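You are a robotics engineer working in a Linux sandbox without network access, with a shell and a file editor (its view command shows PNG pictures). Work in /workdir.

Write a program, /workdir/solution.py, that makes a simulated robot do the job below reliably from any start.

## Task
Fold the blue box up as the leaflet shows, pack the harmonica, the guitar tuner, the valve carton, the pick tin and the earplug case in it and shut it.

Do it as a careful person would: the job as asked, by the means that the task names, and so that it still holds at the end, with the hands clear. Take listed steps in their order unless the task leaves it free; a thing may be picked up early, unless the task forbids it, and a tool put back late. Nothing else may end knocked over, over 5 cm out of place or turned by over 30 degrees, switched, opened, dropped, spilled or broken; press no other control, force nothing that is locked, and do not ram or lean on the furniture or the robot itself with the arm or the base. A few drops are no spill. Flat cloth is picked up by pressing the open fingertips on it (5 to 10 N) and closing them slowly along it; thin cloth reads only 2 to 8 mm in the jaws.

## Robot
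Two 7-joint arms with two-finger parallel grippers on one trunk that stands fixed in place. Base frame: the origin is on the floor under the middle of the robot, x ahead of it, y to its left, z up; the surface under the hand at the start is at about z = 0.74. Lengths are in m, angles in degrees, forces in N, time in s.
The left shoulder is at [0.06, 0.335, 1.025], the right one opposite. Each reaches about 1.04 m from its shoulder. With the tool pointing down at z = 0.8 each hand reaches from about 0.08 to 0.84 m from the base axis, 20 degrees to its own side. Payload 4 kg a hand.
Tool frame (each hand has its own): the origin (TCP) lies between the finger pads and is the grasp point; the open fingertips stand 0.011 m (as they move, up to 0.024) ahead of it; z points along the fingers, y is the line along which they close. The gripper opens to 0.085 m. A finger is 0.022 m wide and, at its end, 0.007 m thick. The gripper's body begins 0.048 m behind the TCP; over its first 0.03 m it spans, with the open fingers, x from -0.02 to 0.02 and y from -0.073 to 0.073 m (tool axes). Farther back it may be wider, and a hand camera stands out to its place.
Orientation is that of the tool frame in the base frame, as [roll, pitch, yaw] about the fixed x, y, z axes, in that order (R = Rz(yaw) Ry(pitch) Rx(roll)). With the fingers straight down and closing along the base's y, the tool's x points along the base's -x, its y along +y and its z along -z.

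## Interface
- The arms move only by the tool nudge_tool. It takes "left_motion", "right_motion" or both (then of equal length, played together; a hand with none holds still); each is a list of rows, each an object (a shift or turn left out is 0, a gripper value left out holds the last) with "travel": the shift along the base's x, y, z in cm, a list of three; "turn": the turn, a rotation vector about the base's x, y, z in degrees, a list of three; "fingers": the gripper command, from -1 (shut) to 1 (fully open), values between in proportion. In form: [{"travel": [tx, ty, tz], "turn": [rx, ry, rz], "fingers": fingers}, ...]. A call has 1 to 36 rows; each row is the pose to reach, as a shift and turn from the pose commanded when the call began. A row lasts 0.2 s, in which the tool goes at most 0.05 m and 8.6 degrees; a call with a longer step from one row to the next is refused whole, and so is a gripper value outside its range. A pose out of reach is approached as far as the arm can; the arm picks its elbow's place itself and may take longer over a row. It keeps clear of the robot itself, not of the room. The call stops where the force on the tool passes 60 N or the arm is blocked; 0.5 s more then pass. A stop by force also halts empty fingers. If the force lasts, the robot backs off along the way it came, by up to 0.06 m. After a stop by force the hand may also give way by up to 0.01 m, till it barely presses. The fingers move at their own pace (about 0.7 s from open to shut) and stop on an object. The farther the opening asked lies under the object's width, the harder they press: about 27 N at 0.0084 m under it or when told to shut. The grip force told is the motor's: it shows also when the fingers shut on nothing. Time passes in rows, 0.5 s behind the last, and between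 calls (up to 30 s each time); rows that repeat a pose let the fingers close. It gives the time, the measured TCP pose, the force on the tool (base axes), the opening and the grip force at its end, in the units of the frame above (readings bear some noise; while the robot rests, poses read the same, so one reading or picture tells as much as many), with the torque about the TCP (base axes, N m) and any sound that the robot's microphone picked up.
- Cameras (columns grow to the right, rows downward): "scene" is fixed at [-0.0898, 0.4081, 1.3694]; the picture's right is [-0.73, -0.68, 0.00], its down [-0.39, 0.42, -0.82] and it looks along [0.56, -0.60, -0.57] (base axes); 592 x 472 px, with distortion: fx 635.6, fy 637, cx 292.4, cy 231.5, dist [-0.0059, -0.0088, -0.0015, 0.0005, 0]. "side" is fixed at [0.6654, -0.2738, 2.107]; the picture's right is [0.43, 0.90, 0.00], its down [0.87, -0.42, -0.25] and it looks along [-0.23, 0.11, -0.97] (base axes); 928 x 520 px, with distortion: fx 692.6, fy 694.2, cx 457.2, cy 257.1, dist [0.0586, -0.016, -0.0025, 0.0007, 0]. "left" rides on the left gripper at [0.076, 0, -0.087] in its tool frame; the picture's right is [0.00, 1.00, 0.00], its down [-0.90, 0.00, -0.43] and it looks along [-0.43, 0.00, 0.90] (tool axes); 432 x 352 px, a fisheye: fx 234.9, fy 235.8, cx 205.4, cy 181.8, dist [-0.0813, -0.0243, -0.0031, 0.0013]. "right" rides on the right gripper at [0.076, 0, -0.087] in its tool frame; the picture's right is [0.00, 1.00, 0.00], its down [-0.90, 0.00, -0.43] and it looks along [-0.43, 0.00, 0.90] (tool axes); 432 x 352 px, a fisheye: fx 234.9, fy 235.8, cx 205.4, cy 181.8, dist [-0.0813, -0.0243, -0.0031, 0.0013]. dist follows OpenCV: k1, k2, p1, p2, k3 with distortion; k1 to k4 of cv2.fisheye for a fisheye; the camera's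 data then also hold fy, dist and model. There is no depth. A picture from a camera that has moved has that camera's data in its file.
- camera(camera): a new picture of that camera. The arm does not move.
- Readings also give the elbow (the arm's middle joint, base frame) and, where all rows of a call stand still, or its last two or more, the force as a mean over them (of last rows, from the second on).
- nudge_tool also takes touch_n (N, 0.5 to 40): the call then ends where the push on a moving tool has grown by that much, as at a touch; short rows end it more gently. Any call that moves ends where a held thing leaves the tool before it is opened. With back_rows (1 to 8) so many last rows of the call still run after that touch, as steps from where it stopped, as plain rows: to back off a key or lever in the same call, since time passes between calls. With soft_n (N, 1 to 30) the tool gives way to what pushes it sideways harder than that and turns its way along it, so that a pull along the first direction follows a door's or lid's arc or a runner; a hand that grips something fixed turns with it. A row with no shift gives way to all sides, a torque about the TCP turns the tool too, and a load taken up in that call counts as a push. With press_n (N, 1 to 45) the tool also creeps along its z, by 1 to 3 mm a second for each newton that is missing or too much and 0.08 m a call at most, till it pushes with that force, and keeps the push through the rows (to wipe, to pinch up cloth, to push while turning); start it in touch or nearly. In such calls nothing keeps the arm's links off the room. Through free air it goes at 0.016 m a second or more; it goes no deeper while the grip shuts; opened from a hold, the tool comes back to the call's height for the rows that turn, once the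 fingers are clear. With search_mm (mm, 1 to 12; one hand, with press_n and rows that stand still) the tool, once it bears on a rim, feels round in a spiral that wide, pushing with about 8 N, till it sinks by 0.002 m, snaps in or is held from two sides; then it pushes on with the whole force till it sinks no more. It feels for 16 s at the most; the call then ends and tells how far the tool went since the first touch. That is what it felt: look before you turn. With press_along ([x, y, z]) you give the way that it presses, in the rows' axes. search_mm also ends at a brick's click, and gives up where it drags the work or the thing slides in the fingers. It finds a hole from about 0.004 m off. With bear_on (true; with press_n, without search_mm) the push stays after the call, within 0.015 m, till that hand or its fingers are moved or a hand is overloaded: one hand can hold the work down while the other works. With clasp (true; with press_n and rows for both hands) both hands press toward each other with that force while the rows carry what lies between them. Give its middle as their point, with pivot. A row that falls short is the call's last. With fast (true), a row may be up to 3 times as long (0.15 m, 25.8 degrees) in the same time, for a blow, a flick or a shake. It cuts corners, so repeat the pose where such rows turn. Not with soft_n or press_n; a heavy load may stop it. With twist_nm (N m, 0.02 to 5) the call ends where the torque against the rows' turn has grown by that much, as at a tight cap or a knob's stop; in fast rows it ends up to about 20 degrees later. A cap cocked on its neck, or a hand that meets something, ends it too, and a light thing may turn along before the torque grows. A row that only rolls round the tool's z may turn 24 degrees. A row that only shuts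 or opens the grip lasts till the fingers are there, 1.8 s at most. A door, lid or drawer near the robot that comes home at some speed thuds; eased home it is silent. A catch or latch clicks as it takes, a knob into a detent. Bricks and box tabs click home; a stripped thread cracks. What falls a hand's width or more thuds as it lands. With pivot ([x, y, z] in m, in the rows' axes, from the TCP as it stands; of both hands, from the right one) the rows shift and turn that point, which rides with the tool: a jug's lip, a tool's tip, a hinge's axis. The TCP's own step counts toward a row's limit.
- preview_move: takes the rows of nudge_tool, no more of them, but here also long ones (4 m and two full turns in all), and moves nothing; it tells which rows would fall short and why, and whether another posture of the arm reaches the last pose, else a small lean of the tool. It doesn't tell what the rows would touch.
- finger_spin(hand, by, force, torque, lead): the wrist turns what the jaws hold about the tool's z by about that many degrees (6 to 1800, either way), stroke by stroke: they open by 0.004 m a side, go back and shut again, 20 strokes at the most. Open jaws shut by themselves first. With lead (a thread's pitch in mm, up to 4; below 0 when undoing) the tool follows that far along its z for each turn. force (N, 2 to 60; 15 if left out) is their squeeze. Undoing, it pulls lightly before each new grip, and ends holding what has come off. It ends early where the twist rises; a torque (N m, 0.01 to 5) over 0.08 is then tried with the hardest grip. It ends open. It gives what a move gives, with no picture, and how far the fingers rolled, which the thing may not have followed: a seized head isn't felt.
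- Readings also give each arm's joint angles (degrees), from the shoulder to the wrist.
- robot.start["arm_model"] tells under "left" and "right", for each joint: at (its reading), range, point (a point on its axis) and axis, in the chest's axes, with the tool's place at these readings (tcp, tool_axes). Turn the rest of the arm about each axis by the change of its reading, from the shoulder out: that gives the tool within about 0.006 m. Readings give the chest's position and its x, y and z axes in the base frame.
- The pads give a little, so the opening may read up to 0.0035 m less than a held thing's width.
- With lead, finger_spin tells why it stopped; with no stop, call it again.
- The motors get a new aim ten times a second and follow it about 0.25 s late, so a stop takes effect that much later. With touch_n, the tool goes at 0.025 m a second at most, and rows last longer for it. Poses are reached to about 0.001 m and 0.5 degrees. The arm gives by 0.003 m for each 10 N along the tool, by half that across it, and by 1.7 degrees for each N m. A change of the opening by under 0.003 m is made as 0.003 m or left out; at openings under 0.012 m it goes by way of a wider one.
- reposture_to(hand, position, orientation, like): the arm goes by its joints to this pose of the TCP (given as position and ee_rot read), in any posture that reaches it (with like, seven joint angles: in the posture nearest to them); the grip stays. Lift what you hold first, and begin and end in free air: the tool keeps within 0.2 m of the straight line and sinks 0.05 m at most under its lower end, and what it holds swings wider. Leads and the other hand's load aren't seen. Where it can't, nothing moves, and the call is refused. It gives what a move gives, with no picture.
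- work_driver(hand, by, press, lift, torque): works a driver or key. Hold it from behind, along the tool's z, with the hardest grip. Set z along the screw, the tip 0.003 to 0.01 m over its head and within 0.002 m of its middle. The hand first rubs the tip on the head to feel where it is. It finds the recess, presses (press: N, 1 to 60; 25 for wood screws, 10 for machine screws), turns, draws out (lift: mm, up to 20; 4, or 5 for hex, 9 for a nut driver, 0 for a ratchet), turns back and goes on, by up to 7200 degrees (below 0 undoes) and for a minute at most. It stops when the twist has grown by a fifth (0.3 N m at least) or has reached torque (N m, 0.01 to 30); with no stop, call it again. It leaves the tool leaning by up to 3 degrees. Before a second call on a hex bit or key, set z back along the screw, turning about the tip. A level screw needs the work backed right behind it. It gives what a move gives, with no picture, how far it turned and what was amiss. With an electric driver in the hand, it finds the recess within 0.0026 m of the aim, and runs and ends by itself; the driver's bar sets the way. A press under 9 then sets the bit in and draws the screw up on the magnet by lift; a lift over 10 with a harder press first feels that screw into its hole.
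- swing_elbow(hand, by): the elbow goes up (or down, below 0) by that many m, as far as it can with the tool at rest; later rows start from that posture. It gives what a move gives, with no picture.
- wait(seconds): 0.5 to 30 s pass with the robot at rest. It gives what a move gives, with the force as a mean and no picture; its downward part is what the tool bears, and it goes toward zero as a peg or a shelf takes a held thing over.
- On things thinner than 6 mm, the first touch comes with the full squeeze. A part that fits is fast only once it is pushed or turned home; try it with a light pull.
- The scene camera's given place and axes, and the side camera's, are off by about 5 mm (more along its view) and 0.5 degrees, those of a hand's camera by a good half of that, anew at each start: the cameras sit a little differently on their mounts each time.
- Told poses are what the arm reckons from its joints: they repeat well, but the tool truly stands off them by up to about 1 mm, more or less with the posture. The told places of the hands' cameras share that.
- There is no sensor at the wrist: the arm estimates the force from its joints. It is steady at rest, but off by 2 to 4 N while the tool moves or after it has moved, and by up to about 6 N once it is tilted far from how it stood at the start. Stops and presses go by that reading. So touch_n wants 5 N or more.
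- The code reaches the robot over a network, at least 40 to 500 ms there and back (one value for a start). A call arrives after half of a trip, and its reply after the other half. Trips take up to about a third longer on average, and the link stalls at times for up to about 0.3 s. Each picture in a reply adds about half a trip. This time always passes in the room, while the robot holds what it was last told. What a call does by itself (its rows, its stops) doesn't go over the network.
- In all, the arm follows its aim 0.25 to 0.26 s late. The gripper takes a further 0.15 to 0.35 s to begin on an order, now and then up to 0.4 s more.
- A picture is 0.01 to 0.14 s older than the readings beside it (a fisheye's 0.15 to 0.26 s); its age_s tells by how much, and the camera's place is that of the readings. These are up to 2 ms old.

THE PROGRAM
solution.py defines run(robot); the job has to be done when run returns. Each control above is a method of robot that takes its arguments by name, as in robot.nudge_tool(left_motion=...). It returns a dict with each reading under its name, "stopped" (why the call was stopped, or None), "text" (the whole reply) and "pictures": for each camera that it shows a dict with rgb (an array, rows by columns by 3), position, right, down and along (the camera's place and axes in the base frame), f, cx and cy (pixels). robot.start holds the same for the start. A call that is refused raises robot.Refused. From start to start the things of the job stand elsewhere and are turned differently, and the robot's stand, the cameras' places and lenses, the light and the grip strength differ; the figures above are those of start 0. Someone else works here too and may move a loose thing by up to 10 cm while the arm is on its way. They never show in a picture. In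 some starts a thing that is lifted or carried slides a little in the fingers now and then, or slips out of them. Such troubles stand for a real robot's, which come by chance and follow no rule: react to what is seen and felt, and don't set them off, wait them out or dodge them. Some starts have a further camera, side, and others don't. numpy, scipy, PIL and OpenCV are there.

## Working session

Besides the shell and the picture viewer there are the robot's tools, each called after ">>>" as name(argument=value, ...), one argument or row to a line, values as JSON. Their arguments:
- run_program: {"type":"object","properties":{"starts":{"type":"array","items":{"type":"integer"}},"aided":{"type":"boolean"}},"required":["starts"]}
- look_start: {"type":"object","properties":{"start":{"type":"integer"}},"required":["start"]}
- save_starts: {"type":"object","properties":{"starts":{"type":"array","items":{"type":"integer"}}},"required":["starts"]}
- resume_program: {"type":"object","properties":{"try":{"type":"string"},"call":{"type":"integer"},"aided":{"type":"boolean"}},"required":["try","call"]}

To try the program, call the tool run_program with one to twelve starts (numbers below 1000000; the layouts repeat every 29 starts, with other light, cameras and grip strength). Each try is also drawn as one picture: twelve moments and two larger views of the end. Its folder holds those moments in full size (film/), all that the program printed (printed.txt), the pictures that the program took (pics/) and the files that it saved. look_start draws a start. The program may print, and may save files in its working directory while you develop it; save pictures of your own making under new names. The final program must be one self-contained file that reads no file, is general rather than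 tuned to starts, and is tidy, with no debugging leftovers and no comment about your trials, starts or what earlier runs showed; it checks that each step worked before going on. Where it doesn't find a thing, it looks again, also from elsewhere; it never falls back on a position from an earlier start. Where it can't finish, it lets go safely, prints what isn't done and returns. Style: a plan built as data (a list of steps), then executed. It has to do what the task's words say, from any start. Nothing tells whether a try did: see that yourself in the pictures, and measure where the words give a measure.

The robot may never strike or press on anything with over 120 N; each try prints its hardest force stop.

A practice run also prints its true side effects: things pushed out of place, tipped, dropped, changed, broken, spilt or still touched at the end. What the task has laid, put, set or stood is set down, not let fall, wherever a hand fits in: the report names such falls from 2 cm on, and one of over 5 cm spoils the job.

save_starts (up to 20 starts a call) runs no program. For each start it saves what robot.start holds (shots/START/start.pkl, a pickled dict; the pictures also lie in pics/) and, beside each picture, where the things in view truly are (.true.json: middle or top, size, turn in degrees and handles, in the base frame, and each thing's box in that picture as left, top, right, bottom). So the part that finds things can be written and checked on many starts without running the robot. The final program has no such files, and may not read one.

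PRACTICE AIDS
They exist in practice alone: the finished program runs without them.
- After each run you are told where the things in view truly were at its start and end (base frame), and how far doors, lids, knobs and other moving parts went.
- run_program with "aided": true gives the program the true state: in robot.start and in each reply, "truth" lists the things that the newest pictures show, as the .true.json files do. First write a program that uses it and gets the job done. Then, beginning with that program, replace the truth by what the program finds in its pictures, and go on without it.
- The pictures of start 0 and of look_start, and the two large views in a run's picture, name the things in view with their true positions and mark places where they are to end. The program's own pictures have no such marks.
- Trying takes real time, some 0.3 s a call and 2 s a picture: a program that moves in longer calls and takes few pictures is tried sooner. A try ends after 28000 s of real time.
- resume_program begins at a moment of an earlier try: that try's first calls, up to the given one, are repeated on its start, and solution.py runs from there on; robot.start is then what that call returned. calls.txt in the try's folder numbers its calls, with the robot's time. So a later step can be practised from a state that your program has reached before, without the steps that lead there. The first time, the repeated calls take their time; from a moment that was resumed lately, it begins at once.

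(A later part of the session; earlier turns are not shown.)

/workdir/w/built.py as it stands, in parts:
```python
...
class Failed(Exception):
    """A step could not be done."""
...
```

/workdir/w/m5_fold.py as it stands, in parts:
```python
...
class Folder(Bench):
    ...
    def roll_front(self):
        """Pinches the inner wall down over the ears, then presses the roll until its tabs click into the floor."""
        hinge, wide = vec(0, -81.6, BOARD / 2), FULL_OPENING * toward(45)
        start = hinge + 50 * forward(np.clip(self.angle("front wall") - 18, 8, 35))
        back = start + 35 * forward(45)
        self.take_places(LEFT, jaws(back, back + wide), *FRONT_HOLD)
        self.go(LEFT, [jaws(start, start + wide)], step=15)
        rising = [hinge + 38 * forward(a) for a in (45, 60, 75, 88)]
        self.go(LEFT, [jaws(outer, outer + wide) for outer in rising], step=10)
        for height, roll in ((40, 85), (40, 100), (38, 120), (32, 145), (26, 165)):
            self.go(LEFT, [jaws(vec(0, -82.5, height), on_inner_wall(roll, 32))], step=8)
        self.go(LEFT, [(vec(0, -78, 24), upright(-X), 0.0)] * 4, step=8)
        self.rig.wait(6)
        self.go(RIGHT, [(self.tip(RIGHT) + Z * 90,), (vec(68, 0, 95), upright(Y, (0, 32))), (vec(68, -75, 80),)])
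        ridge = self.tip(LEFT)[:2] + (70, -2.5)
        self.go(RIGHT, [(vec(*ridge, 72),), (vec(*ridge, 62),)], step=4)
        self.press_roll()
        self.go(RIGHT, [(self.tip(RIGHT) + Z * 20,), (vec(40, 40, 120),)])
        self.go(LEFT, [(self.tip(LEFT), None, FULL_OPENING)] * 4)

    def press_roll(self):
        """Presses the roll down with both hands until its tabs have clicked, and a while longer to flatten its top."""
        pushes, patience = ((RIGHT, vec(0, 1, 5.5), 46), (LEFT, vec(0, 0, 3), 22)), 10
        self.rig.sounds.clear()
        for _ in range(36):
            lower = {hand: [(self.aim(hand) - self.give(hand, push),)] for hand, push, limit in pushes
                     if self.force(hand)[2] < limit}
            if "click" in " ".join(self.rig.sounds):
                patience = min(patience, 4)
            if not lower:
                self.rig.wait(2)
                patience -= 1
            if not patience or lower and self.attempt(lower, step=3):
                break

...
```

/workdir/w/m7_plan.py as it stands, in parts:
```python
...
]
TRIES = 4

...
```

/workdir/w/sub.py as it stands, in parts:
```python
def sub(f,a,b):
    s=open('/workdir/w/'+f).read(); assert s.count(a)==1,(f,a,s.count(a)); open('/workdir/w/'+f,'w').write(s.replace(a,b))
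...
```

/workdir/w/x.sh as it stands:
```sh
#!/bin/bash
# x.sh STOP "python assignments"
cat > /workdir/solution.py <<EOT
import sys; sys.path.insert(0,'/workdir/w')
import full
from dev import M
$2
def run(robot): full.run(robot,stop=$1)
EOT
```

```bash
cd /workdir/w; ls ../runs | tail -20; grep -n '^== ' ../runs/077_start210/log.txt; sed -n '/^-- 15/,$p' ../runs/077_start210/log.txt | sed -E 's/ +/ /g; s/\[ /[/g' | cut -c1-170 | tail -120
```

```text
073_start208
073_start209
073_start210
073_start211
073_start212
073_start213
073_start214
074_start203
074_start208
074_start209
074_start210
074_start212
075_start210
076_start210
077_start207
077_start209
077_start210
077_start212
077_start213
077_start214
30:== 0: call 38 t=92 wall=212 
56:== 1: call 63 t=174 wall=446 rbe=-7 rfe=-7 rs=85
67:== 2: call 73 t=196 wall=506 rbe=-7 rfe=-7 rs=85
88:== 3: call 93 t=272 wall=685 lbe=-13 ls=87 rbe=-7 rfe=-7 rs=85
95:== 4: call 99 t=282 wall=703 lbe=-13 ls=87 rbe=-7 rfe=-7 rs=85
108:== 5: call 111 t=326 wall=799 lbe=88 ls=81 rbe=-7 rfe=-7 rs=85
121:== 6: call 123 t=363 wall=889 lbe=88 ls=81 rbe=88 rfe=-7 rs=80
134:== 7: call 135 t=408 wall=986 lbe=88 lfe=86 rbe=88 rfe=-7 rs=80
147:== 8: call 147 t=446 wall=1069 lbe=88 lfe=86 rbe=88 rfe=88 rs=79
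154:== 9: call 153 t=456 wall=1089 lbe=88 lfe=86 rbe=88 rfe=88 rs=79
166:== 10: call 164 t=485 wall=1158 lbe=88 lfe=85 rbe=88 rfe=88 rs=86
178:== 11: call 175 t=516 wall=1219 lbe=88 ls=88 rbe=88 rfe=88 rs=86
202:== 12: call 198 t=571 wall=1366 iw=87 lbe=88 ls=88 rbe=88 rfe=88 rs=86 wt=1
219:== 13: call 214 t=611 wall=1468 fw=40 iw=88 lbe=88 ls=87 rbe=88 rfe=88 rs=86 wt=1
226:== 14: call 220 t=620 wall=1487 fw=40 iw=88 lbe=88 ls=87 rbe=88 rfe=88 rs=86 wt=1
328:== 15: call 317 t=810 wall=1896 fw=52 iw=83 lbe=87 ls=87 rbe=88 rfe=87 rs=86 wt=31
-- 15 roll the inner wall in and lock it
221 R[0.1 29.9 11.9] F[2 -1 1] box[-0.4 0.4]-0 fw=40 iw=88 lbe=88 lfe=86 ls=87 rbe=88 rfe=88 rs=86
222 L[0.6 -123.7 71.7] F[1 0 0] w85.1 box[-0.4 0.4]-0 fw=40 iw=88 lbe=88 lfe=86 rbe=88 rfe=88 rs=86 wt=1
223 R[-0.5 29.9 2.7] F[0 1 37] box[-0.4 0.4]-0 fw=40 iw=88 lbe=88 lfe=86 rbe=88 rfe=88 rs=86 wt=1
224 L[0.5 -99.7 47.4] F[1 0 0] w85.1 box[-0.4 0.4]-0 fw=40 iw=88 lbe=88 lfe=86 rbe=88 rfe=88 rs=86 wt=1
225 L[0.5 -54.1 69.2] F[4 -3 0] w85.1 box[-0.4 0.4]-0 fw=90 iw=87 lbe=88 lfe=90 rbe=88 rfe=90 rs=86 wt=1
226 L[0.6 -65. 51.8] F[0 -3 -2] w45.1 box[-0.4 0.4]-0 fw=90 iw=87 lbe=88 lfe=90 rbe=88 rfe=90 rs=86 wt=1
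227 L[1.1 -65.7 46.4] F[1 -6 -1] w40.7 box[-0.4 0.4]-0 fw=90 iw=92 lbe=88 lfe=90 rbe=88 rfe=90 rs=85 wt=2
228 L[0.1 -66.8 42.6] F[1 -1 1] w34.1 box[-1.2 5.4]-0 fw=87 iw=109 lbe=88 lfe=89 rbe=88 rfe=89 rs=85 wt=3 stopped in row 2 (left hand): the held thing left the tool; the 
!! Failed: the left hand was stopped: stopped in row 2 (left hand): the held thing left the tool; the commanded pose is now the measured one
229 L[10. -210.8 199. ] F[1 0 0] box[-1.2 5.4]-0 fw=51 iw=88 lbe=88 lfe=86 ls=86 rbe=88 rfe=88 rs=85
230 R[10. 69. 219.2] F[-1 0 0] box[-1.2 5.4]-0 fw=51 iw=88 lbe=88 ls=86 rbe=88 rfe=88 rs=85 wt=2
231 box[-1.2 5.4]-0 fw=51 iw=88 lbe=88 ls=86 rbe=88 rfe=88 rs=85 wt=2
233 box[-1.2 5.4]-0 fw=51 iw=88 lbe=88 ls=86 rbe=88 rfe=88 rs=85 wt=2
## box(469,-157,182) err(0.7,-1.8,0.2) out 0.10 0.10 ns87/85 fs86/86 fbe85/88 nbe87/88 ffe82/86 nfe87/88 iw90/88 fw46/51 wt90/2
roll the inner wall in and lock it: the left hand was stopped: stopped in row 2 (left hand): the held thing left the tool; the commanded pose is now the measured one; the
235 R[0.3 28.8 11.4] F[2 0 0] box[-0.8 2.3]-0 fw=51 iw=88 lbe=88 lfe=86 ls=86 rbe=88 rfe=88 rs=85
236 L[0.2 -120.9 78.8] F[1 -1 2] w85.1 box[-0.8 2.3]-0 fw=51 iw=88 lbe=88 lfe=86 rbe=88 rfe=88 rs=85 wt=2
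237 R[-0.4 29.1 2.6] F[1 1 40] box[-0.8 2.3]-0 fw=51 iw=88 lbe=88 lfe=86 rbe=88 rfe=88 rs=85 wt=2
238 L[-0.8 -96. 54.5] F[2 0 1] w85.1 box[-0.8 2.3]-0 fw=51 iw=88 lbe=88 lfe=86 rbe=88 rfe=88 rs=85 wt=2
239 L[-0.8 -53.6 68.6] F[0 -3 -2] w85.1 box[-0.8 2.3]-0 fw=90 iw=88 lbe=88 lfe=90 rbe=88 rfe=90 rs=85 wt=2
240 L[-0.3 -65.3 50.7] F[2 -2 -1] w45.1 box[-0.8 2.3]-0 fw=90 iw=88 lbe=88 lfe=90 rbe=88 rfe=90 rs=85 wt=2
241 L[-0.5 -64.8 46.8] F[1 -4 0] w41.6 box[-0.8 2.3]-0 fw=90 iw=91 lbe=88 lfe=90 rbe=88 rfe=90 rs=85 wt=2
242 L[-1.2 -67.2 41.9] F[1 -6 4] w34.8 box[-0.8 2.3]-0 fw=90 iw=108 lbe=88 lfe=91 rbe=88 rfe=91 rs=85 wt=3
243 L[-2.5 -71.5 35. ] F[0 -2 -1] w25.5 box[-0.8 3.3]-0 fw=90 iw=128 lbe=88 lfe=90 ls=85 rbe=88 rfe=90 wt=5 stopped in row 2 (left hand): the held thing left the tool; th
!! Failed: the left hand was stopped: stopped in row 2 (left hand): the held thing left the tool; the commanded pose is now the measured one
244 L[11.3 -210.7 199.6] F[0 -1 0] box[-0.8 2.3]-0 fw=52 iw=88 lbe=88 lfe=86 ls=85 rbe=88 rfe=88 rs=85
245 R[9.6 69. 218.6] F[1 -1 -2] box[-0.8 2.3]-0 fw=52 iw=88 lbe=88 ls=85 rbe=88 rfe=88 rs=85 wt=1
246 box[-0.8 2.3]-0 fw=52 iw=88 lbe=88 ls=85 rbe=88 rfe=88 rs=85 wt=1
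248 box[-0.8 2.3]-0 fw=52 iw=88 lbe=88 ls=85 rbe=88 rfe=88 rs=85 wt=1
## box(469,-158,182) err(0.7,-1.5,0.2) out 0.13 0.09 ns87/85 fs85/85 fbe85/88 nbe87/88 ffe82/86 nfe87/88 iw90/88 fw45/52 wt90/1
roll the inner wall in and lock it: the left hand was stopped: stopped in row 2 (left hand): the held thing left the tool; the commanded pose is now the measured one; the
250 R[0.8 29.5 11.1] F[1 0 -1] box[-0.7 1.1]-0 fw=52 iw=88 lbe=88 lfe=86 ls=85 rbe=88 rfe=88 rs=85
251 L[1.2 -122.3 78.6] F[1 1 1] w85.1 box[-0.7 1.1]-0 fw=52 iw=88 lbe=88 lfe=86 rbe=88 rfe=88 rs=85 wt=1
252 R[0.2 29.2 2.8] F[1 1 39] box[-0.7 1.1]-0 fw=52 iw=88 lbe=88 lfe=86 rbe=88 rfe=88 rs=85 wt=1
253 L[1.2 -97.3 54. ] F[1 0 1] w85.1 box[-0.7 1.1]-0 fw=52 iw=88 lbe=88 lfe=86 rbe=88 rfe=88 rs=85 wt=1
254 L[1.4 -54.6 69.3] F[-1 -2 0] w85.1 box[-0.7 1.1]-0 fw=90 iw=88 lbe=88 lfe=90 rbe=88 rfe=90 rs=85 wt=1
255 L[1.7 -66.1 51.3] F[0 -3 0] w44.4 box[-0.7 1.1]-0 fw=91 iw=88 lbe=88 lfe=92 rbe=88 rfe=92 rs=85 wt=1
256 L[1.8 -66.3 47.1] F[1 -5 1] w41.1 box[-0.7 1.1]-0 fw=90 iw=91 lbe=88 lfe=90 rbe=88 rfe=90 rs=85 wt=2
257 L[1.1 -68. 41.6] F[1 -5 4] w35.2 box[-0.7 1.1]-0 fw=90 iw=108 lbe=88 lfe=91 rbe=88 rfe=91 rs=85 wt=3
258 L[1. -72.1 35.5] F[1 -7 9] w26.4 box[-0.7 1.1]-0 fw=90 iw=126 lbe=88 lfe=90 rbe=88 rfe=90 rs=85 wt=6
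259 L[0.9 -74.8 33.9] F[1 -6 14] w22.9 box[-0.7 1.1]-0 fw=90 iw=128 lbe=88 lfe=90 rbe=88 rfe=90 rs=86 wt=13
260 L[0.7 -76.9 33.2] F[0 -1 14] w18.0 box[-0.7 1.1]-0 fw=90 iw=128 lbe=88 lfe=90 rbe=88 rfe=90 rs=86 wt=22
261 box[-0.7 1.1]-0 fw=91 iw=123 lbe=88 lfe=90 rbe=88 rfe=90 rs=88 wt=55
262 R[68.6 -75.3 78.9] F[4 4 -1] box[-1.6 3.2]-0/tilt1 fw=90 iw=121 lbe=88 lfe=90 ls=88 rbe=88 rfe=90 rs=88 wt=59
263 R[71.6 -84.5 63.1] F[8 1 8] box[-3.6 3.2]-0 fw=90 iw=120 lbe=88 lfe=90 ls=88 rbe=88 rfe=90 rs=88 wt=59
264 L[-1.3 -79.2 27.8] F[-3 -3 9] w9.2 R[71.7 -86. 62.1] F[5 -1 10] box[-3.6 3.2]-0 fw=90 iw=120 lbe=88 lfe=90 ls=88 rbe=88 rfe=90 rs=88 wt=59
265 L[-1.3 -79. 27.7] F[-3 -4 12] w9.2 R[71.8 -87.7 60.3] F[5 -2 11] box[-3.6 3.2]-0 fw=90 iw=120 lbe=88 lfe=90 ls=88 rbe=88 rfe=90 rs=88 wt=59
266 L[-1.4 -79. 27.7] F[-4 -4 13] w9.2 R[71.9 -88. 59.9] F[4 0 18] box[-3.6 4.2]-0 fw=90 iw=120 lbe=88 lfe=90 ls=88 rbe=88 rfe=90 rs=88 wt=59
267 L[-1.3 -79.1 27.6] F[-4 -3 16] w9.2 R[72.2 -88. 59.5] F[4 -2 21] box[-3.6 4.2]-0 fw=90 iw=120 lbe=88 lfe=90 ls=88 rbe=88 rfe=90 rs=88 wt=59
268 L[-1.3 -78.9 27.5] F[-3 -5 20] w9.2 R[72.8 -89.7 56.7] F[4 -4 17] box[-3.6 4.2]1 fw=90 iw=120 lbe=88 lfe=90 ls=88 rbe=88 rfe=90 rs=88 wt=60
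269 L[-1.3 -78.8 27.4] F[-3 -6 23] w9.2 R[72.6 -90.4 55.4] F[5 -4 18] box[-3.6 4.2]1 fw=90 iw=120 lbe=88 lfe=90 ls=88 rbe=88 rfe=90 rs=88 wt=60
270 R[73.2 -91.3 54.4] F[4 -3 22] box[-3.6 4.2]1 fw=90 iw=120 lbe=88 lfe=90 ls=88 rbe=88 rfe=90 rs=88 wt=60
271 R[73.4 -91.8 53.2] F[4 -3 26] box[-3.6 4.2]1 fw=90 iw=120 lbe=87 lfe=90 ls=88 rbe=88 rfe=90 rs=88 wt=60
272 R[73.6 -92.4 52.1] F[4 -5 26] box[-3.6 4.2]1 fw=90 iw=120 lbe=87 lfe=90 ls=88 rbe=88 rfe=90 rs=88 wt=60
273 R[74.1 -93.1 50.2] F[4 -6 28] box[-3.6 4.2]1 fw=90 iw=120 lbe=87 lfe=90 ls=88 rbe=88 rfe=90 rs=88 wt=60
274 L[-1.1 -78.7 26.7] F[-3 -4 24] w9.7 R[74.2 -93.8 49.5] F[4 -6 33] box[-3.6 4.2]1 fw=90 iw=120 lbe=87 lfe=90 ls=88 rbe=88 rfe=90 rs=88 wt=60
275 R[74.8 -95.1 47.6] F[3 -5 33] box[-3.6 4.2]1 fw=90 iw=120 lbe=87 lfe=90 ls=88 rbe=88 rfe=90 rs=88 wt=60
276 R[74.7 -95. 46.9] F[2 -6 35] box[-4.6 4.3]1 fw=90 iw=120 lbe=87 lfe=90 ls=88 rbe=88 rfe=90 rs=88 wt=60
277 R[75. -96. 45.8] F[3 -5 38] box[-4.6 4.3]1/tilt1 fw=90 iw=120 lbe=87 lfe=90 ls=88 rbe=88 rfe=90 rs=88 wt=60
278 R[75.3 -96.4 44.5] F[3 -6 40] box[-4.6 4.3]1/tilt1 fw=90 iw=120 lbe=87 lfe=90 ls=88 rbe=88 rfe=90 rs=88 wt=60
279 R[75.5 -97.1 43.7] F[3 -5 44] box[-4.6 4.3]1/tilt1 fw=90 iw=120 lbe=87 lfe=90 ls=88 rbe=88 rfe=90 rs=88 wt=60
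280 R[81.6 -100.9 30.3] F[0 -15 24] box[-4.5 7.3]2 fw=90 iw=120 lbe=87 lfe=90 ls=88 rbe=88 rfe=90 rs=88 wt=60
281 L[0.1 -75.3 26.1] F[-3 4 25] w9.7 R[81.8 -100.5 29.9] F[1 -14 33] box[-4.5 7.3]2 fw=90 iw=120 lbe=87 lfe=90 ls=88 rbe=88 rfe=90 rs=88 wt=60
282 R[81.9 -100.3 29.9] F[1 -13 38] box[-4.5 7.3]2 fw=90 iw=119 lbe=87 lfe=90 ls=88 rbe=88 rfe=90 rs=88 wt=60
283 R[81.8 -100.3 29.7] F[0 -12 47] box[-4.5 7.3]2 fw=90 iw=119 lbe=87 lfe=90 ls=88 rbe=88 rfe=90 rs=88 wt=60
284 box[-4.5 7.3]2 fw=90 iw=119 lbe=87 lfe=90 ls=88 rbe=88 rfe=90 rs=88 wt=60
285 box[-4.5 7.3]2 fw=90 iw=119 lbe=87 lfe=90 ls=88 rbe=88 rfe=90 rs=88 wt=61
286 box[-4.4 8.3]2 fw=90 iw=119 lbe=87 lfe=90 ls=88 rbe=88 rfe=90 rs=88 wt=61
287 box[-4.4 8.3]3 fw=90 iw=119 lbe=87 lfe=90 ls=88 rbe=88 rfe=90 rs=88 wt=61
288 box[-4.4 8.3]3 fw=90 iw=119 lbe=87 lfe=90 ls=88 rbe=88 rfe=90 rs=88 wt=61
289 box[-4.4 8.3]3 fw=90 iw=119 lbe=87 lfe=90 ls=88 rbe=88 rfe=90 rs=88 wt=61
290 box[-4.4 8.3]3/tilt1 fw=90 iw=119 lbe=87 lfe=90 ls=88 rbe=88 rfe=90 rs=88 wt=61
291 box[-4.4 8.3]3/tilt1 fw=90 iw=119 lbe=87 lfe=90 ls=88 rbe=88 rfe=90 rs=88 wt=61
292 box[-4.4 8.3]3/tilt1 fw=90 iw=119 lbe=87 lfe=90 ls=88 rbe=88 rfe=90 rs=88 wt=61
293 L[1. -74.1 25.3] F[-3 5 25] w9.7 box[-4.4 9.3]3/tilt1 fw=90 iw=119 lbe=87 lfe=90 ls=88 rbe=88 rfe=90 rs=88 wt=61
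294 box[-3.4 9.2]3/tilt1 fw=90 iw=119 lbe=87 lfe=90 ls=88 rbe=88 rfe=90 rs=88 wt=61
295 R[40.8 38.1 118.2] F[3 -1 -1] box[-4.4 8.3]2/tilt2 bw=-2 fw=90 iw=119 lfe=90 ls=88 rbe=88 rfe=90 rs=88 wt=61
296 L[1.4 -76.4 24.8] F[0 0 0] w85.1 box[-3.7 0.2]2 fw=54 iw=85 lfe=86 ls=88 rbe=88 rfe=86 rs=87 wt=31
297 L[11.6 -210.6 199.9] F[0 1 -1] box[-3.7 0.2]2 fw=52 iw=85 lbe=87 ls=88 rbe=88 rfe=86 rs=86 wt=31
298 R[10. 69.1 218.3] F[1 -1 0] box[-3.7 0.2]2 fw=52 iw=85 lbe=87 ls=88 rbe=88 rfe=86 rs=86 wt=31
299 box[-3.7 0.2]2 fw=52 iw=85 lbe=87 ls=88 rbe=88 rfe=86 rs=86 wt=31
301 box[-3.7 0.2]2 fw=52 iw=85 lbe=87 ls=88 rbe=88 rfe=86 rs=86 wt=31
## box(472,-157,184) err(0.6,-1.0,0.1) out 0.13 0.07 ns88/86 fs87/88 fbe86/87 nbe87/88 ffe82/86 nfe87/86 iw90/85 fw47/52 wt89/31
roll the inner wall in and lock it: the front wall stands at 47 degrees
303 R[0.7 29.1 10.7] F[0 0 0] box[-1. 1.]0 fw=52 iw=85 lbe=87 lfe=86 ls=88 rbe=88 rfe=86 rs=86
304 L[1. -120.9 80.7] F[0 1 0] w84.7 box[-1. 1.]0 fw=52 iw=85 lbe=87 lfe=86 rbe=88 rfe=86 rs=86 wt=31
305 R[-0.3 28.9 2.8] F[0 2 39] box[-1. 1.]0 fw=52 iw=85 lbe=87 ls=88 rbe=88 rfe=86 rs=86 wt=31
306 L[2.3 -95.7 55.2] F[1 -1 0] w84.7 box[-1. 1.]0 fw=52 iw=85 lbe=87 lfe=86 rbe=88 rfe=86 rs=86 wt=31
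307 L[1.6 -55.2 68.6] F[1 -4 0] w85.1 box[-1. 1.]0 fw=90 iw=83 lbe=87 lfe=90 rbe=88 rfe=91 rs=86 wt=31
308 L[1.2 -66.3 51.5] F[-1 -3 -1] w45.1 box[-1. 1.]0 fw=91 iw=83 lbe=87 lfe=96 rbe=88 rfe=94 rs=86 wt=31
309 L[1.5 -66.2 47.8] F[2 -7 1] w42.0 box[-1. 1.]0 fw=90 iw=83 lbe=87 lfe=91 rbe=88 rfe=91 rs=86 wt=31
310 L[1.3 -67.3 42.2] F[0 -6 1] w36.7 box[-1. 1.]0 fw=90 iw=83 lbe=87 lfe=90 rbe=88 rfe=91 rs=86 wt=31
311 L[1.4 -70.5 33.7] F[0 0 1] w27.3 box[-0.7 5. ]0 fw=88 iw=101 lbe=87 lfe=89 rbe=88 rfe=89 rs=86 wt=37 stopped in row 2 (left hand): the held thing left the tool; the c
!! Failed: the left hand was stopped: stopped in row 2 (left hand): the held thing left the tool; the commanded pose is now the measured one
312 L[10. -211.5 199.5] F[0 2 -1] box[-0.7 5. ]0 fw=52 iw=83 lbe=87 lfe=86 ls=87 rbe=88 rfe=87 rs=86
313 R[10.3 69. 218.9] F[0 0 0] box[-0.7 5. ]0 fw=52 iw=83 lbe=87 ls=87 rbe=88 rfe=87 rs=86 wt=31
314 box[-0.7 5. ]0 fw=52 iw=83 lbe=87 ls=87 rbe=88 rfe=87 rs=86 wt=31
316 box[-0.7 5. ]0 fw=52 iw=83 lbe=87 ls=87 rbe=88 rfe=87 rs=86 wt=31
## box(473,-160,184) err(0.3,-1.4,0.1) out 0.13 0.08 ns88/86 fs86/87 fbe85/87 nbe86/88 ffe82/86 nfe87/87 iw89/83 fw47/52 wt89/31
roll the inner wall in and lock it: the left hand was stopped: stopped in row 2 (left hand): the held thing left the tool; the commanded pose is now the measured one; the
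== 15: call 317 t=810 wall=1896 fw=52 iw=83 lbe=87 ls=87 rbe=88 rfe=87 rs=86 wt=31
```

```bash
cd /workdir/w; cp -r /workdir/w /workdir/w_bak_1225; cat sub.py; python - <<'E'
from sub import sub
sub('m5_fold.py',"ridge = self.tip(LEFT)[:2] + (70, -2.5)","ridge = self.tip(LEFT)[:2] + (70, 1.5)")
sub('m5_fold.py',"""        for _ in range(36):
            lower =""","""        for _ in range(36):
            if self.tip(RIGHT)[1] < self.tip(LEFT)[1] - 8:
                raise Failed("the finger has slid off the roll")
            lower =""")
sub('m7_plan.py',"TRIES = 4","TRIES = 6")
E
python -c "import dev"; cat t40.py; python t40.py 077 2>&1 | tail; ./x.sh 15 ""
```

```text
def sub(f,a,b):
    s=open('/workdir/w/'+f).read(); assert s.count(a)==1,(f,a,s.count(a)); open('/workdir/w/'+f,'w').write(s.replace(a,b))
def between(f,a,b,new):
    s=open('/workdir/w/'+f).read(); i=s.index(a); j=s.index(b,i) if b else len(s); open('/workdir/w/'+f,'w').write(s[:i]+new+s[j:])
import glob,re,sys
for r in sys.argv[1:]:
  for d in sorted(glob.glob('/workdir/runs/%s_start*'%r)):
    try: L=open(d+'/log.txt').read()
    except: continue
    m=re.search(r'^-- 15 .*?^== 15[^\n]*',L,re.S|re.M)
    if not m: continue
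    o=[];Lp=''
    for l in m.group(0).split('\n'):
        k=re.search(r'R\[\s*(\S+)\s+(\S+)\s+(\S+?)\s*\] F\[\s*(\S+)\s+(\S+)\s+(\S+?)\s*\].*?box\[\s*(\S+)\s+(\S+?)\s*\]',l)
        if k and float(k.group(1))>55 and float(k.group(3))<70:
            if not Lp:
                q=re.search(r'L\[\s*(\S+)\s+(\S+)\s+(\S+?)\s*\]',l); Lp=q and 'Ly%s z%s'%q.groups()[1:]
            o.append("y%s z%s F%s,%s b%s"%(k.group(2),k.group(3),k.group(5),k.group(6),k.group(8))+(' CLICK' if 'click' in l else ''))
    if o: print(d.split('/')[-1],Lp,len(o),' | '.join([o[0],o[len(o)//2],o[-1]]))
077_start207 Ly-77.5 z27.1 11 y-81.3 z62.6 F1,2 b1.2 | y-81.9 z61.6 F5,27 b1.2 | y-82.6 z58.5 F10,48 b1.2
077_start209 Ly-78.8 z26.5 12 y-80.3 z62. F2,0 b-0.2 | y-81.7 z60.2 F6,33 b-0.2 | y-82.5 z56.5 F11,52 b-2.2
077_start210 Ly-79.2 z27.8 21 y-84.5 z63.1 F1,8 b3.2 | y-93.1 z50.2 F-6,28 b4.2 | y-100.3 z29.7 F-12,47 b7.3
077_start212 Ly-76.7 z29.1 12 y-79. z62.3 F3,2 b1.3 | y-80.2 z59.4 F8,30 b0.3 | y-81.2 z57. F11,49 b0.3
077_start213 Ly-78.7 z28.8 11 y-82. z62.2 F1,4 b-0.6 | y-82.8 z61. F5,29 b-0.6 | y-84.1 z57.6 F10,49 b-1.6
077_start214 Ly-76.7 z27.5 12 y-78.9 z62.4 F-1,4 b2.2 | y-80.1 z60.4 F5,30 b1.2 | y-81. z56.8 F12,52 b1.1
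```

>>> resume_program(
  try="077_start210",
  call=220,
  aided=true,
)

```text
start 210: the program ran to its end; ended at 755 s after 68 calls; force stops 0; side effects: none; picture: runs/078_start210/film.png
truly, at the start (base frame, m): blue box middle [0.51, -0.109, 0.741], turned 179.0 degrees; harmonica middle [0.398, 0.235, 0.749], turned 78.0 degrees; blue box inside top [0.51, -0.111, 0.743], turned 179.0 degrees; guitar tuner middle [0.597, 0.263, 0.748], turned -50.0 degrees; valve carton middle [0.359, 0.084, 0.752], turned 120.0 degrees; pick tin middle [0.495, 0.231, 0.749], turned 20.0 degrees; earplug case middle [0.514, 0.144, 0.749], turned 36.0 degrees; blue box back wall middle [0.508, -0.217, 0.741], turned to -0.0 degrees (shut 90.0, open 0.0); blue box left side middle [0.633, -0.111, 0.741], turned to 0.0 degrees (shut 90.0, open 0.0); blue box left back ear middle [0.631, -0.218, 0.741], turned to 0.0 degrees (shut 90.0, open 0.0); blue box right side middle [0.386, -0.107, 0.741], turned to 0.0 degrees (shut 90.0, open 0.0); blue box right back ear middle [0.385, -0.215, 0.741], turned to 0.0 degrees (shut 90.0, open 0.0); blue box front wall middle [0.511, -0.001, 0.741], turned to -0.0 degrees (shut 90.0, open 0.0); blue box lid middle [0.507, -0.32, 0.741], turned to 0.0 degrees (shut 90.0, open 0.0); blue box wall top middle [0.511, 0.029, 0.741], turned to -0.0 degrees (shut 90.0, open 0.0); blue box left front ear middle [0.634, -0.003, 0.741], turned to -0.0 degrees (shut 90.0, open 0.0)
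truly, at the end (base frame, m): blue box middle [0.469, -0.159, 0.742], turned -179.0 degrees; harmonica middle [0.398, 0.235, 0.749], turned 78.0 degrees; blue box inside top [0.469, -0.161, 0.743], turned -179.0 degrees; guitar tuner middle [0.597, 0.263, 0.748], turned -50.0 degrees; valve carton middle [0.359, 0.084, 0.752], turned 120.0 degrees; pick tin middle [0.495, 0.231, 0.749], turned 20.0 degrees; earplug case middle [0.514, 0.144, 0.749], turned 36.0 degrees; blue box right back ear middle [0.404, -0.24, 0.768], turned to 87.9 degrees (shut 90.0, open 0.0); blue box wall top middle [0.468, -0.081, 0.794], turned to 93.3 degrees (shut 90.0, open 0.0); blue box left back ear middle [0.539, -0.237, 0.768], turned to 87.5 degrees (shut 90.0, open 0.0); blue box right side middle [0.373, -0.162, 0.768], turned to 89.8 degrees (shut 90.0, open 0.0); blue box front wall middle [0.467, -0.078, 0.768], turned to 89.5 degrees (shut 90.0, open 0.0); blue box back wall middle [0.472, -0.268, 0.742], turned to -0.2 degrees (shut 90.0, open 0.0); blue box inner wall middle [0.468, -0.085, 0.768], turned to 86.0 degrees (shut 90.0, open 0.0); blue box left side middle [0.566, -0.157, 0.768], turned to 89.8 degrees (shut 90.0, open 0.0); blue box right front ear middle [0.4, -0.083, 0.768], turned to 89.6 degrees (shut 90.0, open 0.0)
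truly, parts that move: blue box back wall turns from 90 (shut) to 0 (open) degrees: -0 at the start, -0.7 to 0.2 on the way, -0.2 at the end; blue box left side turns from 90 (shut) to 0 (open) degrees: 0 at the start, 0 to 146.2 on the way, 89.8 at the end; blue box left back ear turns from 90 (shut) to 0 (open) degrees: 0 at the start, -27.7 to 148.6 on the way, 87.5 at the end; blue box right side turns from 90 (shut) to 0 (open) degrees: 0 at the start, 0 to 142.9 on the way, 89.8 at the end; blue box right back ear turns from 90 (shut) to 0 (open) degrees: 0 at the start, -18.9 to 148.8 on the way, 87.9 at the end; blue box front wall turns from 90 (shut) to 0 (open) degrees: -0 at the start, -0.1 to 91 on the way, 89.5 at the end; blue box lid turns from 90 (shut) to 0 (open) degrees: 0 at the start, -0.2 to 0 on the way, -0.1 at the end; blue box wall top turns from 90 (shut) to 0 (open) degrees: -0 at the start, -0.2 to 95.1 on the way, 93.3 at the end
done t=755 wall=271
```

```bash
cd /workdir/w; grep -E '^!!|^##|left the tool' ../runs/078_start210/log.txt | cut -c1-150; python t40.py 078; grep -E 'row|left the' ../runs/078_start210/calls.txt | head -5; sed -n 220,232p ../runs/078_start210/calls.txt | cut -c1-200
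```

```text
229  L[ -0.6 -70.8  36.1] F[1 0 0] w26.4 box[-0.3  3.4]-0 fw=90 iw=126 lbe=88 lfe=90 ls=86 rbe=88 rfe=90 wt=5 stopped in row 2 (left hand): the held t
!! Failed: the left hand was stopped: stopped in row 2 (left hand): the held thing left the tool; the commanded pose is now the measured one
## box(469,-155,182) err(0.3,-0.3,0.2) out 0.09 0.09 ns86/85 fs85/86 fbe86/88 nbe88/88 ffe82/86 nfe86/88 iw94/88 fw48/51
roll the inner wall in and lock it: the left hand was stopped: stopped in row 2 (left hand): the held thing left the tool; the commanded pose is now t
244  L[ -1.3 -71.9  35.4] F[-1  0 -1] w26.8 box[-1.1  1.7]-0 fw=90 iw=127 lbe=88 lfe=90 rbe=88 rfe=90 rs=85 wt=5 stopped in row 2 (left hand): the hel
!! Failed: the left hand was stopped: stopped in row 2 (left hand): the held thing left the tool; the commanded pose is now the measured one
## box(469,-156,182) err(1.0,-0.8,0.1) out 0.11 0.09 ns86/85 fs85/85 fbe86/88 nbe88/88 ffe81/86 nfe86/88 iw97/88 fw47/52
roll the inner wall in and lock it: the left hand was stopped: stopped in row 2 (left hand): the held thing left the tool; the commanded pose is now t
## box(469,-157,181) err(0.2,-2.2,0.0) out 0.12 0.06 ns90/90 fs89/90 fbe85/88 nbe87/88 ffe81/90 nfe86/90 iw90/86 fw93/90 wt90/93
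078_start210 Ly-78.8 z28.9 11 y-79.5 z63.6 F1,9 b4.5 | y-79.4 z61.3 F8,37 b4.5 | y-79.2 z57. F15,57 b3.4
220 620.9 s camera
221 623.9 s nudge_tool
222 626.2 s nudge_tool
223 628.3 s nudge_tool
224 629.8 s nudge_tool
225 631.9 s nudge_tool
226 633.7 s nudge_tool
227 635.8 s nudge_tool
228 637.6 s nudge_tool
229 639.6 s nudge_tool
230 642.1 s nudge_tool
231 644.7 s nudge_tool
232 646.1 s wait
```

```bash
cd /workdir/w; cat m3_things.py; cat ../runs/073_start214/printed.txt | cut -c1-200; grep -l "met something" ../runs/*/log.txt ../runs/*/printed.txt; cat hooks.py | head -80
```

```text
# ---------------------------------------------------------------------------- the things to pack

def grey(view):
    return view.near_hue(-0.12, 0.23, 0.15)


def red(view):
    redness, blueness = view.hue()
    return ramp(redness, 0.05, 0.3) * ramp(blueness, -0.15, 0.0)


def green(view):
    redness, blueness = view.hue()
    return ramp(redness, -0.2, -0.35) * ramp(blueness, 0.25, 0.12)


def yellow(view):
    redness, blueness = view.hue()
    return ramp(blueness, -0.1, -0.35) * ramp(abs(redness), 0.3, 0.2)


class Thing:
    """The size is given along the tool's x, between the jaws and upward. From close by it scores `sure` at least."""

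    def __init__(self, size, colour, sure):
        self.size, self.colour, self.sure = vec(*size), colour, sure


THINGS = {"guitar tuner": Thing((70, 36, 17), grey, 0.5),
          "valve carton": Thing((70, 25, 25), yellow, 0.27),
          "pick tin": Thing((41, 59, 18), red, 0.4),
          "earplug case": Thing((34, 48, 19), green, 0.4),
          "harmonica": Thing((97, 27, 19), grey, 0.35)}


def match_block(view, colour, size, around, reach, turns, cell):
    """The best place, near a frame and level with it, for the top of a block of that colour. Returns (score, frame).

    A place scores by the colour of the top, by all four edges being sharp and by bare table or card around it.
    What is out of sight or lost in glare gets the benefit of the doubt.
    """
    half, doubt = int((reach + max(size) / 2 + 12) / cell), 0.3
    steps = np.arange(-half, half + 1) * cell
    plane = np.dstack(np.meshgrid(steps, steps, [0.0]))
    top, seen = view.sample(np.dstack([view.logs, colour(view)]), around.world(plane))
    foot = view.sample(view.logs, around.world(plane - Z * size[2]))[0]
    ground, glare = (view.sample(image, around.world(plane))[0] for image in (view.ground(), view.glare() * doubt))
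    layers = (top * np.float32((1, 1, 1, 0.6)), foot, np.maximum(top[..., 3], glare), ground, glare,
              cv2.erode(np.float32(seen), np.ones((3, 3))))
    within = np.hypot(plane[..., 0], plane[..., 1]) <= reach
    best = (0.0, around)

    def total(image, window, shift):
        summed = cv2.boxFilter(image, -1, tuple(int(side / cell) | 1 for side in window), normalize=False)
        return cv2.warpAffine(summed, np.column_stack([np.eye(2), -shift[:2] / cell]), seen.shape)

    def mean(image, sight, window, shift):
        count = total(sight, window, shift)
        unseen = np.maximum(0.6 * np.prod(np.maximum(window, cell) / cell) - count, 1e-3)
        return np.maximum(total(image * sight, window, shift) + doubt * unseen, 0) / (count + unseen)

    def edges(image):
        slopes = [np.linalg.norm(cv2.Sobel(image, -1, *order, scale=1 / (8 * cell)), axis=2)
                  for order in ((1, 0), (0, 1))]
        return [ramp(across - along, 0.02, 0.25 / cell) for across, along in (slopes, slopes[::-1])]

    for angle in turns:
        frame, spin = around.moved((0, 0), angle), cv2.getRotationMatrix2D((half, half), float(angle), 1.0)
        top, foot, tint, ground, glare, sight = (cv2.warpAffine(layer, spin, seen.shape) for layer in layers)
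        eye = frame.local(view.place()[0])
        score, margin = np.sqrt(mean(tint, sight, size[:2], np.zeros(2))), 0.0
        for axis, upper, lower in zip((X, Y), edges(top), edges(foot)):
            span = (size * (1 - axis))[:2]
            for out in (axis, -axis):
                edge = np.max([upper, lower * ((eye - plane) @ out > 0), glare], axis=0)
                score *= mean(edge, sight, 0.8 * span, out * size / 2) ** 0.5
                margin += mean(ground, sight, span + 8 * axis[:2], out * (size / 2 + 8)) / 4
        score *= np.sqrt(margin) * within
        cell_index = np.unravel_index(np.argmax(score), score.shape)
        if score[cell_index] > best[0]:
            best = float(score[cell_index]), frame.moved(plane[cell_index])
    return best


def find_thing(view, thing, around, reach):
    """Where the thing's top is, within reach of a point at that height. Returns (score, frame); 1 is sure."""
    score, rough = match_block(view, thing.colour, thing.size, Frame(around, 0), reach, range(0, 180, 6), 2.0)
    return score / thing.sure, match_block(view, thing.colour, thing.size, rough, 5, np.arange(-6, 6.1, 1.0), 0.7)[1]
pack the earplug case: the fingers met something on the way down; it is not seen in its place
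pack the earplug case: the fingers met something on the way down; it is not seen in its place
pack the earplug case: the fingers met something on the way down; it is not seen in its place
The box is folded, packed and shut.
../runs/058_start96/log.txt
../runs/062_start91/log.txt
../runs/073_start214/printed.txt
import pickle,numpy as np
from dev import M
def upgrade(run):
    def hook(s,j,log):
        if not hasattr(j.rig,'wood_hues'):
            woods,F,ob=pickle.load(open('/workdir/w/surveys.pkl','rb'))[run]
            j.rig.wood_hues,j.leaflet,j.obstacles=woods,F,ob
        for a in j.arms.values(): a.other_upper_arm=a.shoulder*(1,-1,1)+M.X*70
        j.handled=set(j.packed); j.inspect({}, {})
    return hook
def drops(points,first=None):
    """lets the thing go once, at the given box point, on its first carry"""
    def hook(s,j,log):
        if first: first(s,j,log)
        carry=M.Job.carry; pack=M.Job.pack; todo=dict(points); now=[None]
        for st in M.PLAN:
            if st.packs:
                def act(job,name):
                    now[0]=name
                    try: pack(job,name)
                    finally: pass
                st.action=act
        def dropping(self,grip,axes):
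            p=todo.pop(now[0],None)
            if p is None: return carry(self,grip,axes)
            carry(self,M.vec(p[0],p[1],0),M.turn(M.Z,p[2])@axes)
            self.go(M.LEFT,[(None,None,self.arms[M.LEFT].opening+10)]*4); log('!! dropped at',p)
            raise M.Failed('dropped on purpose')
        M.Job.carry=dropping
        lies=M.Job.is_packed
        def logged(self,name):
            r=lies(self,name); t=s.T[name]; log('## lies',r,'yaw',round(M.wrap(t['yaw']-self.box.yaw)),'tilt',t['tilt']); return r
        M.Job.is_packed=logged
    return hook
```

```bash
cd /workdir/w; for r in 058_start96 062_start91; do grep -B7 -A14 "met something" ../runs/$r/log.txt | sed -E 's/ +/ /g; s/\[ /[/g; s/ (bw|fw|iw|wt|lid|flap|[lr][bf]e|[lr]s|[a-z]+w)=-?[0-9]+//g' | cut -c1-130 | head -44; echo ======; done; ls ../runs/073_start214/pics | tail -60 | tr '\n' ' '; grep -n '^== 2[1-6]' ../runs/077_start214/log.txt | cut -c1-50
```

```text
494 box[-0.4 -1. ]-1 lf=46
## see120 0.62 [2 -1]
496 L[41.9 -130.7 64.5] F[0 0 -2] w85.3 box[-0.4 -1. ]-1 lf=46
497 box[-0.4 -1. ]-1 lf=46
## see120 0.73 [1 0]
499 L[42.5 -130.8 31.3] F[2 0 -1] w41.0 box[-0.4 -1. ]-1 lf=46
500 L[41.8 -129.7 9.9] F[3 -2 0] w41.0 box[-0.4 -1. ]-1 lf=46 stopped in row 6 (left hand): the force on the tool changed by as mu
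!! Failed: the fingers met something on the way down
501 L[10. -211.5 200.2] F[1 0 -1] box[-0.4 -1. ]-1 lf=46
502 R[10.3 69.7 264.7] F[1 3 1] box[-0.4 -1. ]-1 lf=46
503 box[-0.4 -1. ]-1 lf=46
505 box[-0.4 -1. ]-1 lf=46
## box(467,-172,184) err(0.6,0.9,0.6) out 0.10 0.08 ns90/90 fs90/90 fbe89/87 nbe91/89 ffe90/90 nfe90/90 iw90/87 fw90/90 wt90/93 fw
pack the harmonica: it is not seen in its place
507 R[9.9 269.4 249.9] F[-1 0 1] box[-0.6 -0.9]-1 lf=46
508 L[-29.3 -261.5 287.6] F[3 0 -2] box[-0.6 -0.9]-1 lf=46
509 box[-0.6 -0.9]-1 lf=46
## see300 0.45 [-1 -2]
511 L[68.2 -124. 137.7] F[0 -1 -1] w85.3 box[-0.6 -0.9]-1 lf=46
512 box[-0.6 -0.9]-1 lf=46
## see120 0.68 [2 -1]
514 L[41.8 -132.2 63.3] F[3 0 -1] w85.3 box[-0.6 -0.9]-1 lf=46
515 box[-0.6 -0.9]-1 lf=46
## see120 0.69 [1 0]
517 L[41.9 -131.7 30.6] F[3 -1 -1] w40.7 box[-0.6 -0.9]-1 lf=46
518 L[41.2 -131.9 8.7] F[2 -3 0] w40.7 box[-0.6 -0.9]-1 lf=46 stopped in row 6 (left hand): the force on the tool changed by as mu
!! Failed: the fingers met something on the way down
519 L[10.8 -210.2 200.3] F[2 1 -1] box[-0.6 -0.9]-1 lf=46
520 R[10.2 70.9 264.7] F[1 2 0] box[-0.6 -0.9]-1 lf=46
521 box[-0.6 -0.9]-1 lf=46
523 box[-0.6 -0.9]-1 lf=46
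## box(468,-172,184) err(0.6,1.2,0.6) out 0.10 0.08 ns90/90 fs90/90 fbe89/87 nbe91/89 ffe90/90 nfe90/90 iw90/87 fw90/90 wt90/92 fw
pack the harmonica: it is not seen in its place
== 26: call 524 t=1186 wall=1555 lf=46
======
## see120 2.12 [2 0]
487 L[35.5 -150.7 30. ] F[0 -1 0] w73.1 box[-0.5 -1.9]0 lf=48
488 L[34.9 -150. 7.9] F[-1 -2 1] w73.1 box[-0.5 -1.9]0 lf=48 stopped in row 6 (left hand): the force on the tool changed by as muc
489 L[35.9 -152.2 54.5] F[0 -1 0] box[-0.5 -1.9]0 lf=48
490 L[35.7 -151.8 19.4] F[-1 -1 1] box[-0.5 -1.9]0 lf=48 stopped in row 12 (left hand): the force on the tool changed by as much a
491 L[-11.9 -137.7 19.1] F[1 -1 5] box[-0.5 -1.9]0 lf=48
492 L[-11.7 -138.2 48.9] F[-1 0 -2] box[-0.5 -1.9]0 lf=48
!! Failed: the fingers met something on the way down
493 L[9.7 -210.8 199.8] F[-2 0 1] box[-0.5 -1.9]0 lf=48
494 R[10.4 69.5 264.9] F[0 1 0] box[-0.5 -1.9]0 lf=48
495 box[-0.5 -1.9]0 lf=48
497 box[-0.5 -1.9]0 lf=48
## box(476,-124,184) err(0.4,2.2,-0.4) out 0.12 0.07 ns90/90 fs90/90 fbe89/88 nbe89/87 ffe90/90 nfe90/90 iw90/87 fw90/90 wt90/92 f
## lies False yaw 74 tilt 0
pack the pick tin: the fingers met something on the way down; it is not seen in its place
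499 R[10.6 270.6 249.7] F[-1 0 -1] box[-0.4 -2.2]0 lf=48
500 L[-17.4 -213.6 287.1] F[0 0 0] box[-0.4 -2.2]0 lf=48
501 box[-0.4 -2.2]0 lf=48
## see300 0.36 [1 0]
503 L[-27.5 -373.6 287.1] F[-1 -2 0] box[-0.4 -2.2]0 lf=48
504 box[-0.4 -2.2]0 lf=48
## see300 0.17 [-131 211]
506 L[-171.6 -267.7 286.7] F[-1 0 -1] box[-0.4 -2.2]0 lf=48
507 box[-0.4 -2.2]0 lf=48
## see300 1.79 [3 3]
509 L[16.3 -148.3 136.3] F[0 -1 -1] w85.1 box[-0.4 -2.2]0 lf=48
510 box[-0.4 -2.2]0 lf=48
## see120 1.63 [1 0]
512 L[-10.8 -138.2 54.9] F[0 0 2] box[-0.4 -2.2]0 lf=48
--
## see120 2.17 [2 -1]
522 L[-12.3 -151.8 29.7] F[-1 0 -1] w72.9 box[-0.4 -2.2]0 lf=48
523 L[-12.6 -151.6 7.5] F[-1 -1 1] w72.9 box[-0.3 -1.2]0 lf=48 stopped in row 6 (left hand): the force on the tool changed by as m
524 L[-12.6 -152.3 54.9] F[0 0 1] box[-0.3 -1.2]0 lf=48
525 L[-12.5 -152.3 19.4] F[-1 0 1] box[-0.3 -1.2]0 lf=48 stopped in row 12 (left hand): the force on the tool changed by as much a
526 L[34.5 -165.1 19.4] F[-2 0 3] box[-0.3 -1.2]0 lf=48
527 L[35. -165.1 49.4] F[-1 -1 -1] box[-0.3 -1.2]0 lf=48
!! Failed: the fingers met something on the way down
528 L[10.9 -209.7 200.2] F[0 -1 0] box[-0.3 -1.2]0 lf=48
529 R[10.5 69.7 264.8] F[0 0 0] box[-0.3 -1.2]0 lf=48
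530 box[-0.3 -1.2]0 lf=48
532 box[-0.3 -1.2]0 lf=48
## box(476,-124,184) err(0.4,1.1,-0.4) out 0.12 0.07 ns90/90 fs90/90 fbe89/88 nbe89/87 ffe90/90 nfe90/90 iw90/87 fw90/90 wt90/92 f
## lies False yaw 74 tilt 0
======
476_right.json 476_right.png 480_left.json 480_left.png 483_left.json 483_left.png 486_left.json 486_left.png 496_left.json 496_left.png 498_right.json 498_right.png 503_left.json 503_left.png 506_left.json 506_left.png 509_left.json 509_left.png 519_left.json 519_left.png 521_right.json 521_right.png 525_left.json 525_left.png 528_left.json 528_left.png 531_left.json 531_left.png 542_left.json 542_left.png 544_right.json 544_right.png 548_left.json 548_left.png 551_left.json 551_left.png 554_left.json 554_left.png 567_left.json 567_left.png 569_right.json 569_right.png 574_left.json 574_left.png 577_left.json 577_left.png 580_left.json 580_left.png 593_left.json 593_left.png 595_right.json 595_right.png 599_left.json 599_left.png 601_right.json 601_right.png 622_left.json 622_left.png 625_right.json 625_right.png 366:== 21: call 353 t=866 wall=2018 bw=38 fw=90 lb
393:== 22: call 378 t=917 wall=2101 fw=90 iw=87 lf
420:== 23: call 403 t=964 wall=2179 fw=90 iw=87 lf
447:== 24: call 428 t=1012 wall=2251 fw=90 iw=87 l
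474:== 25: call 453 t=1059 wall=2330 fw=90 iw=87 l
501:== 26: call 478 t=1108 wall=2395 fw=90 iw=87 l
```

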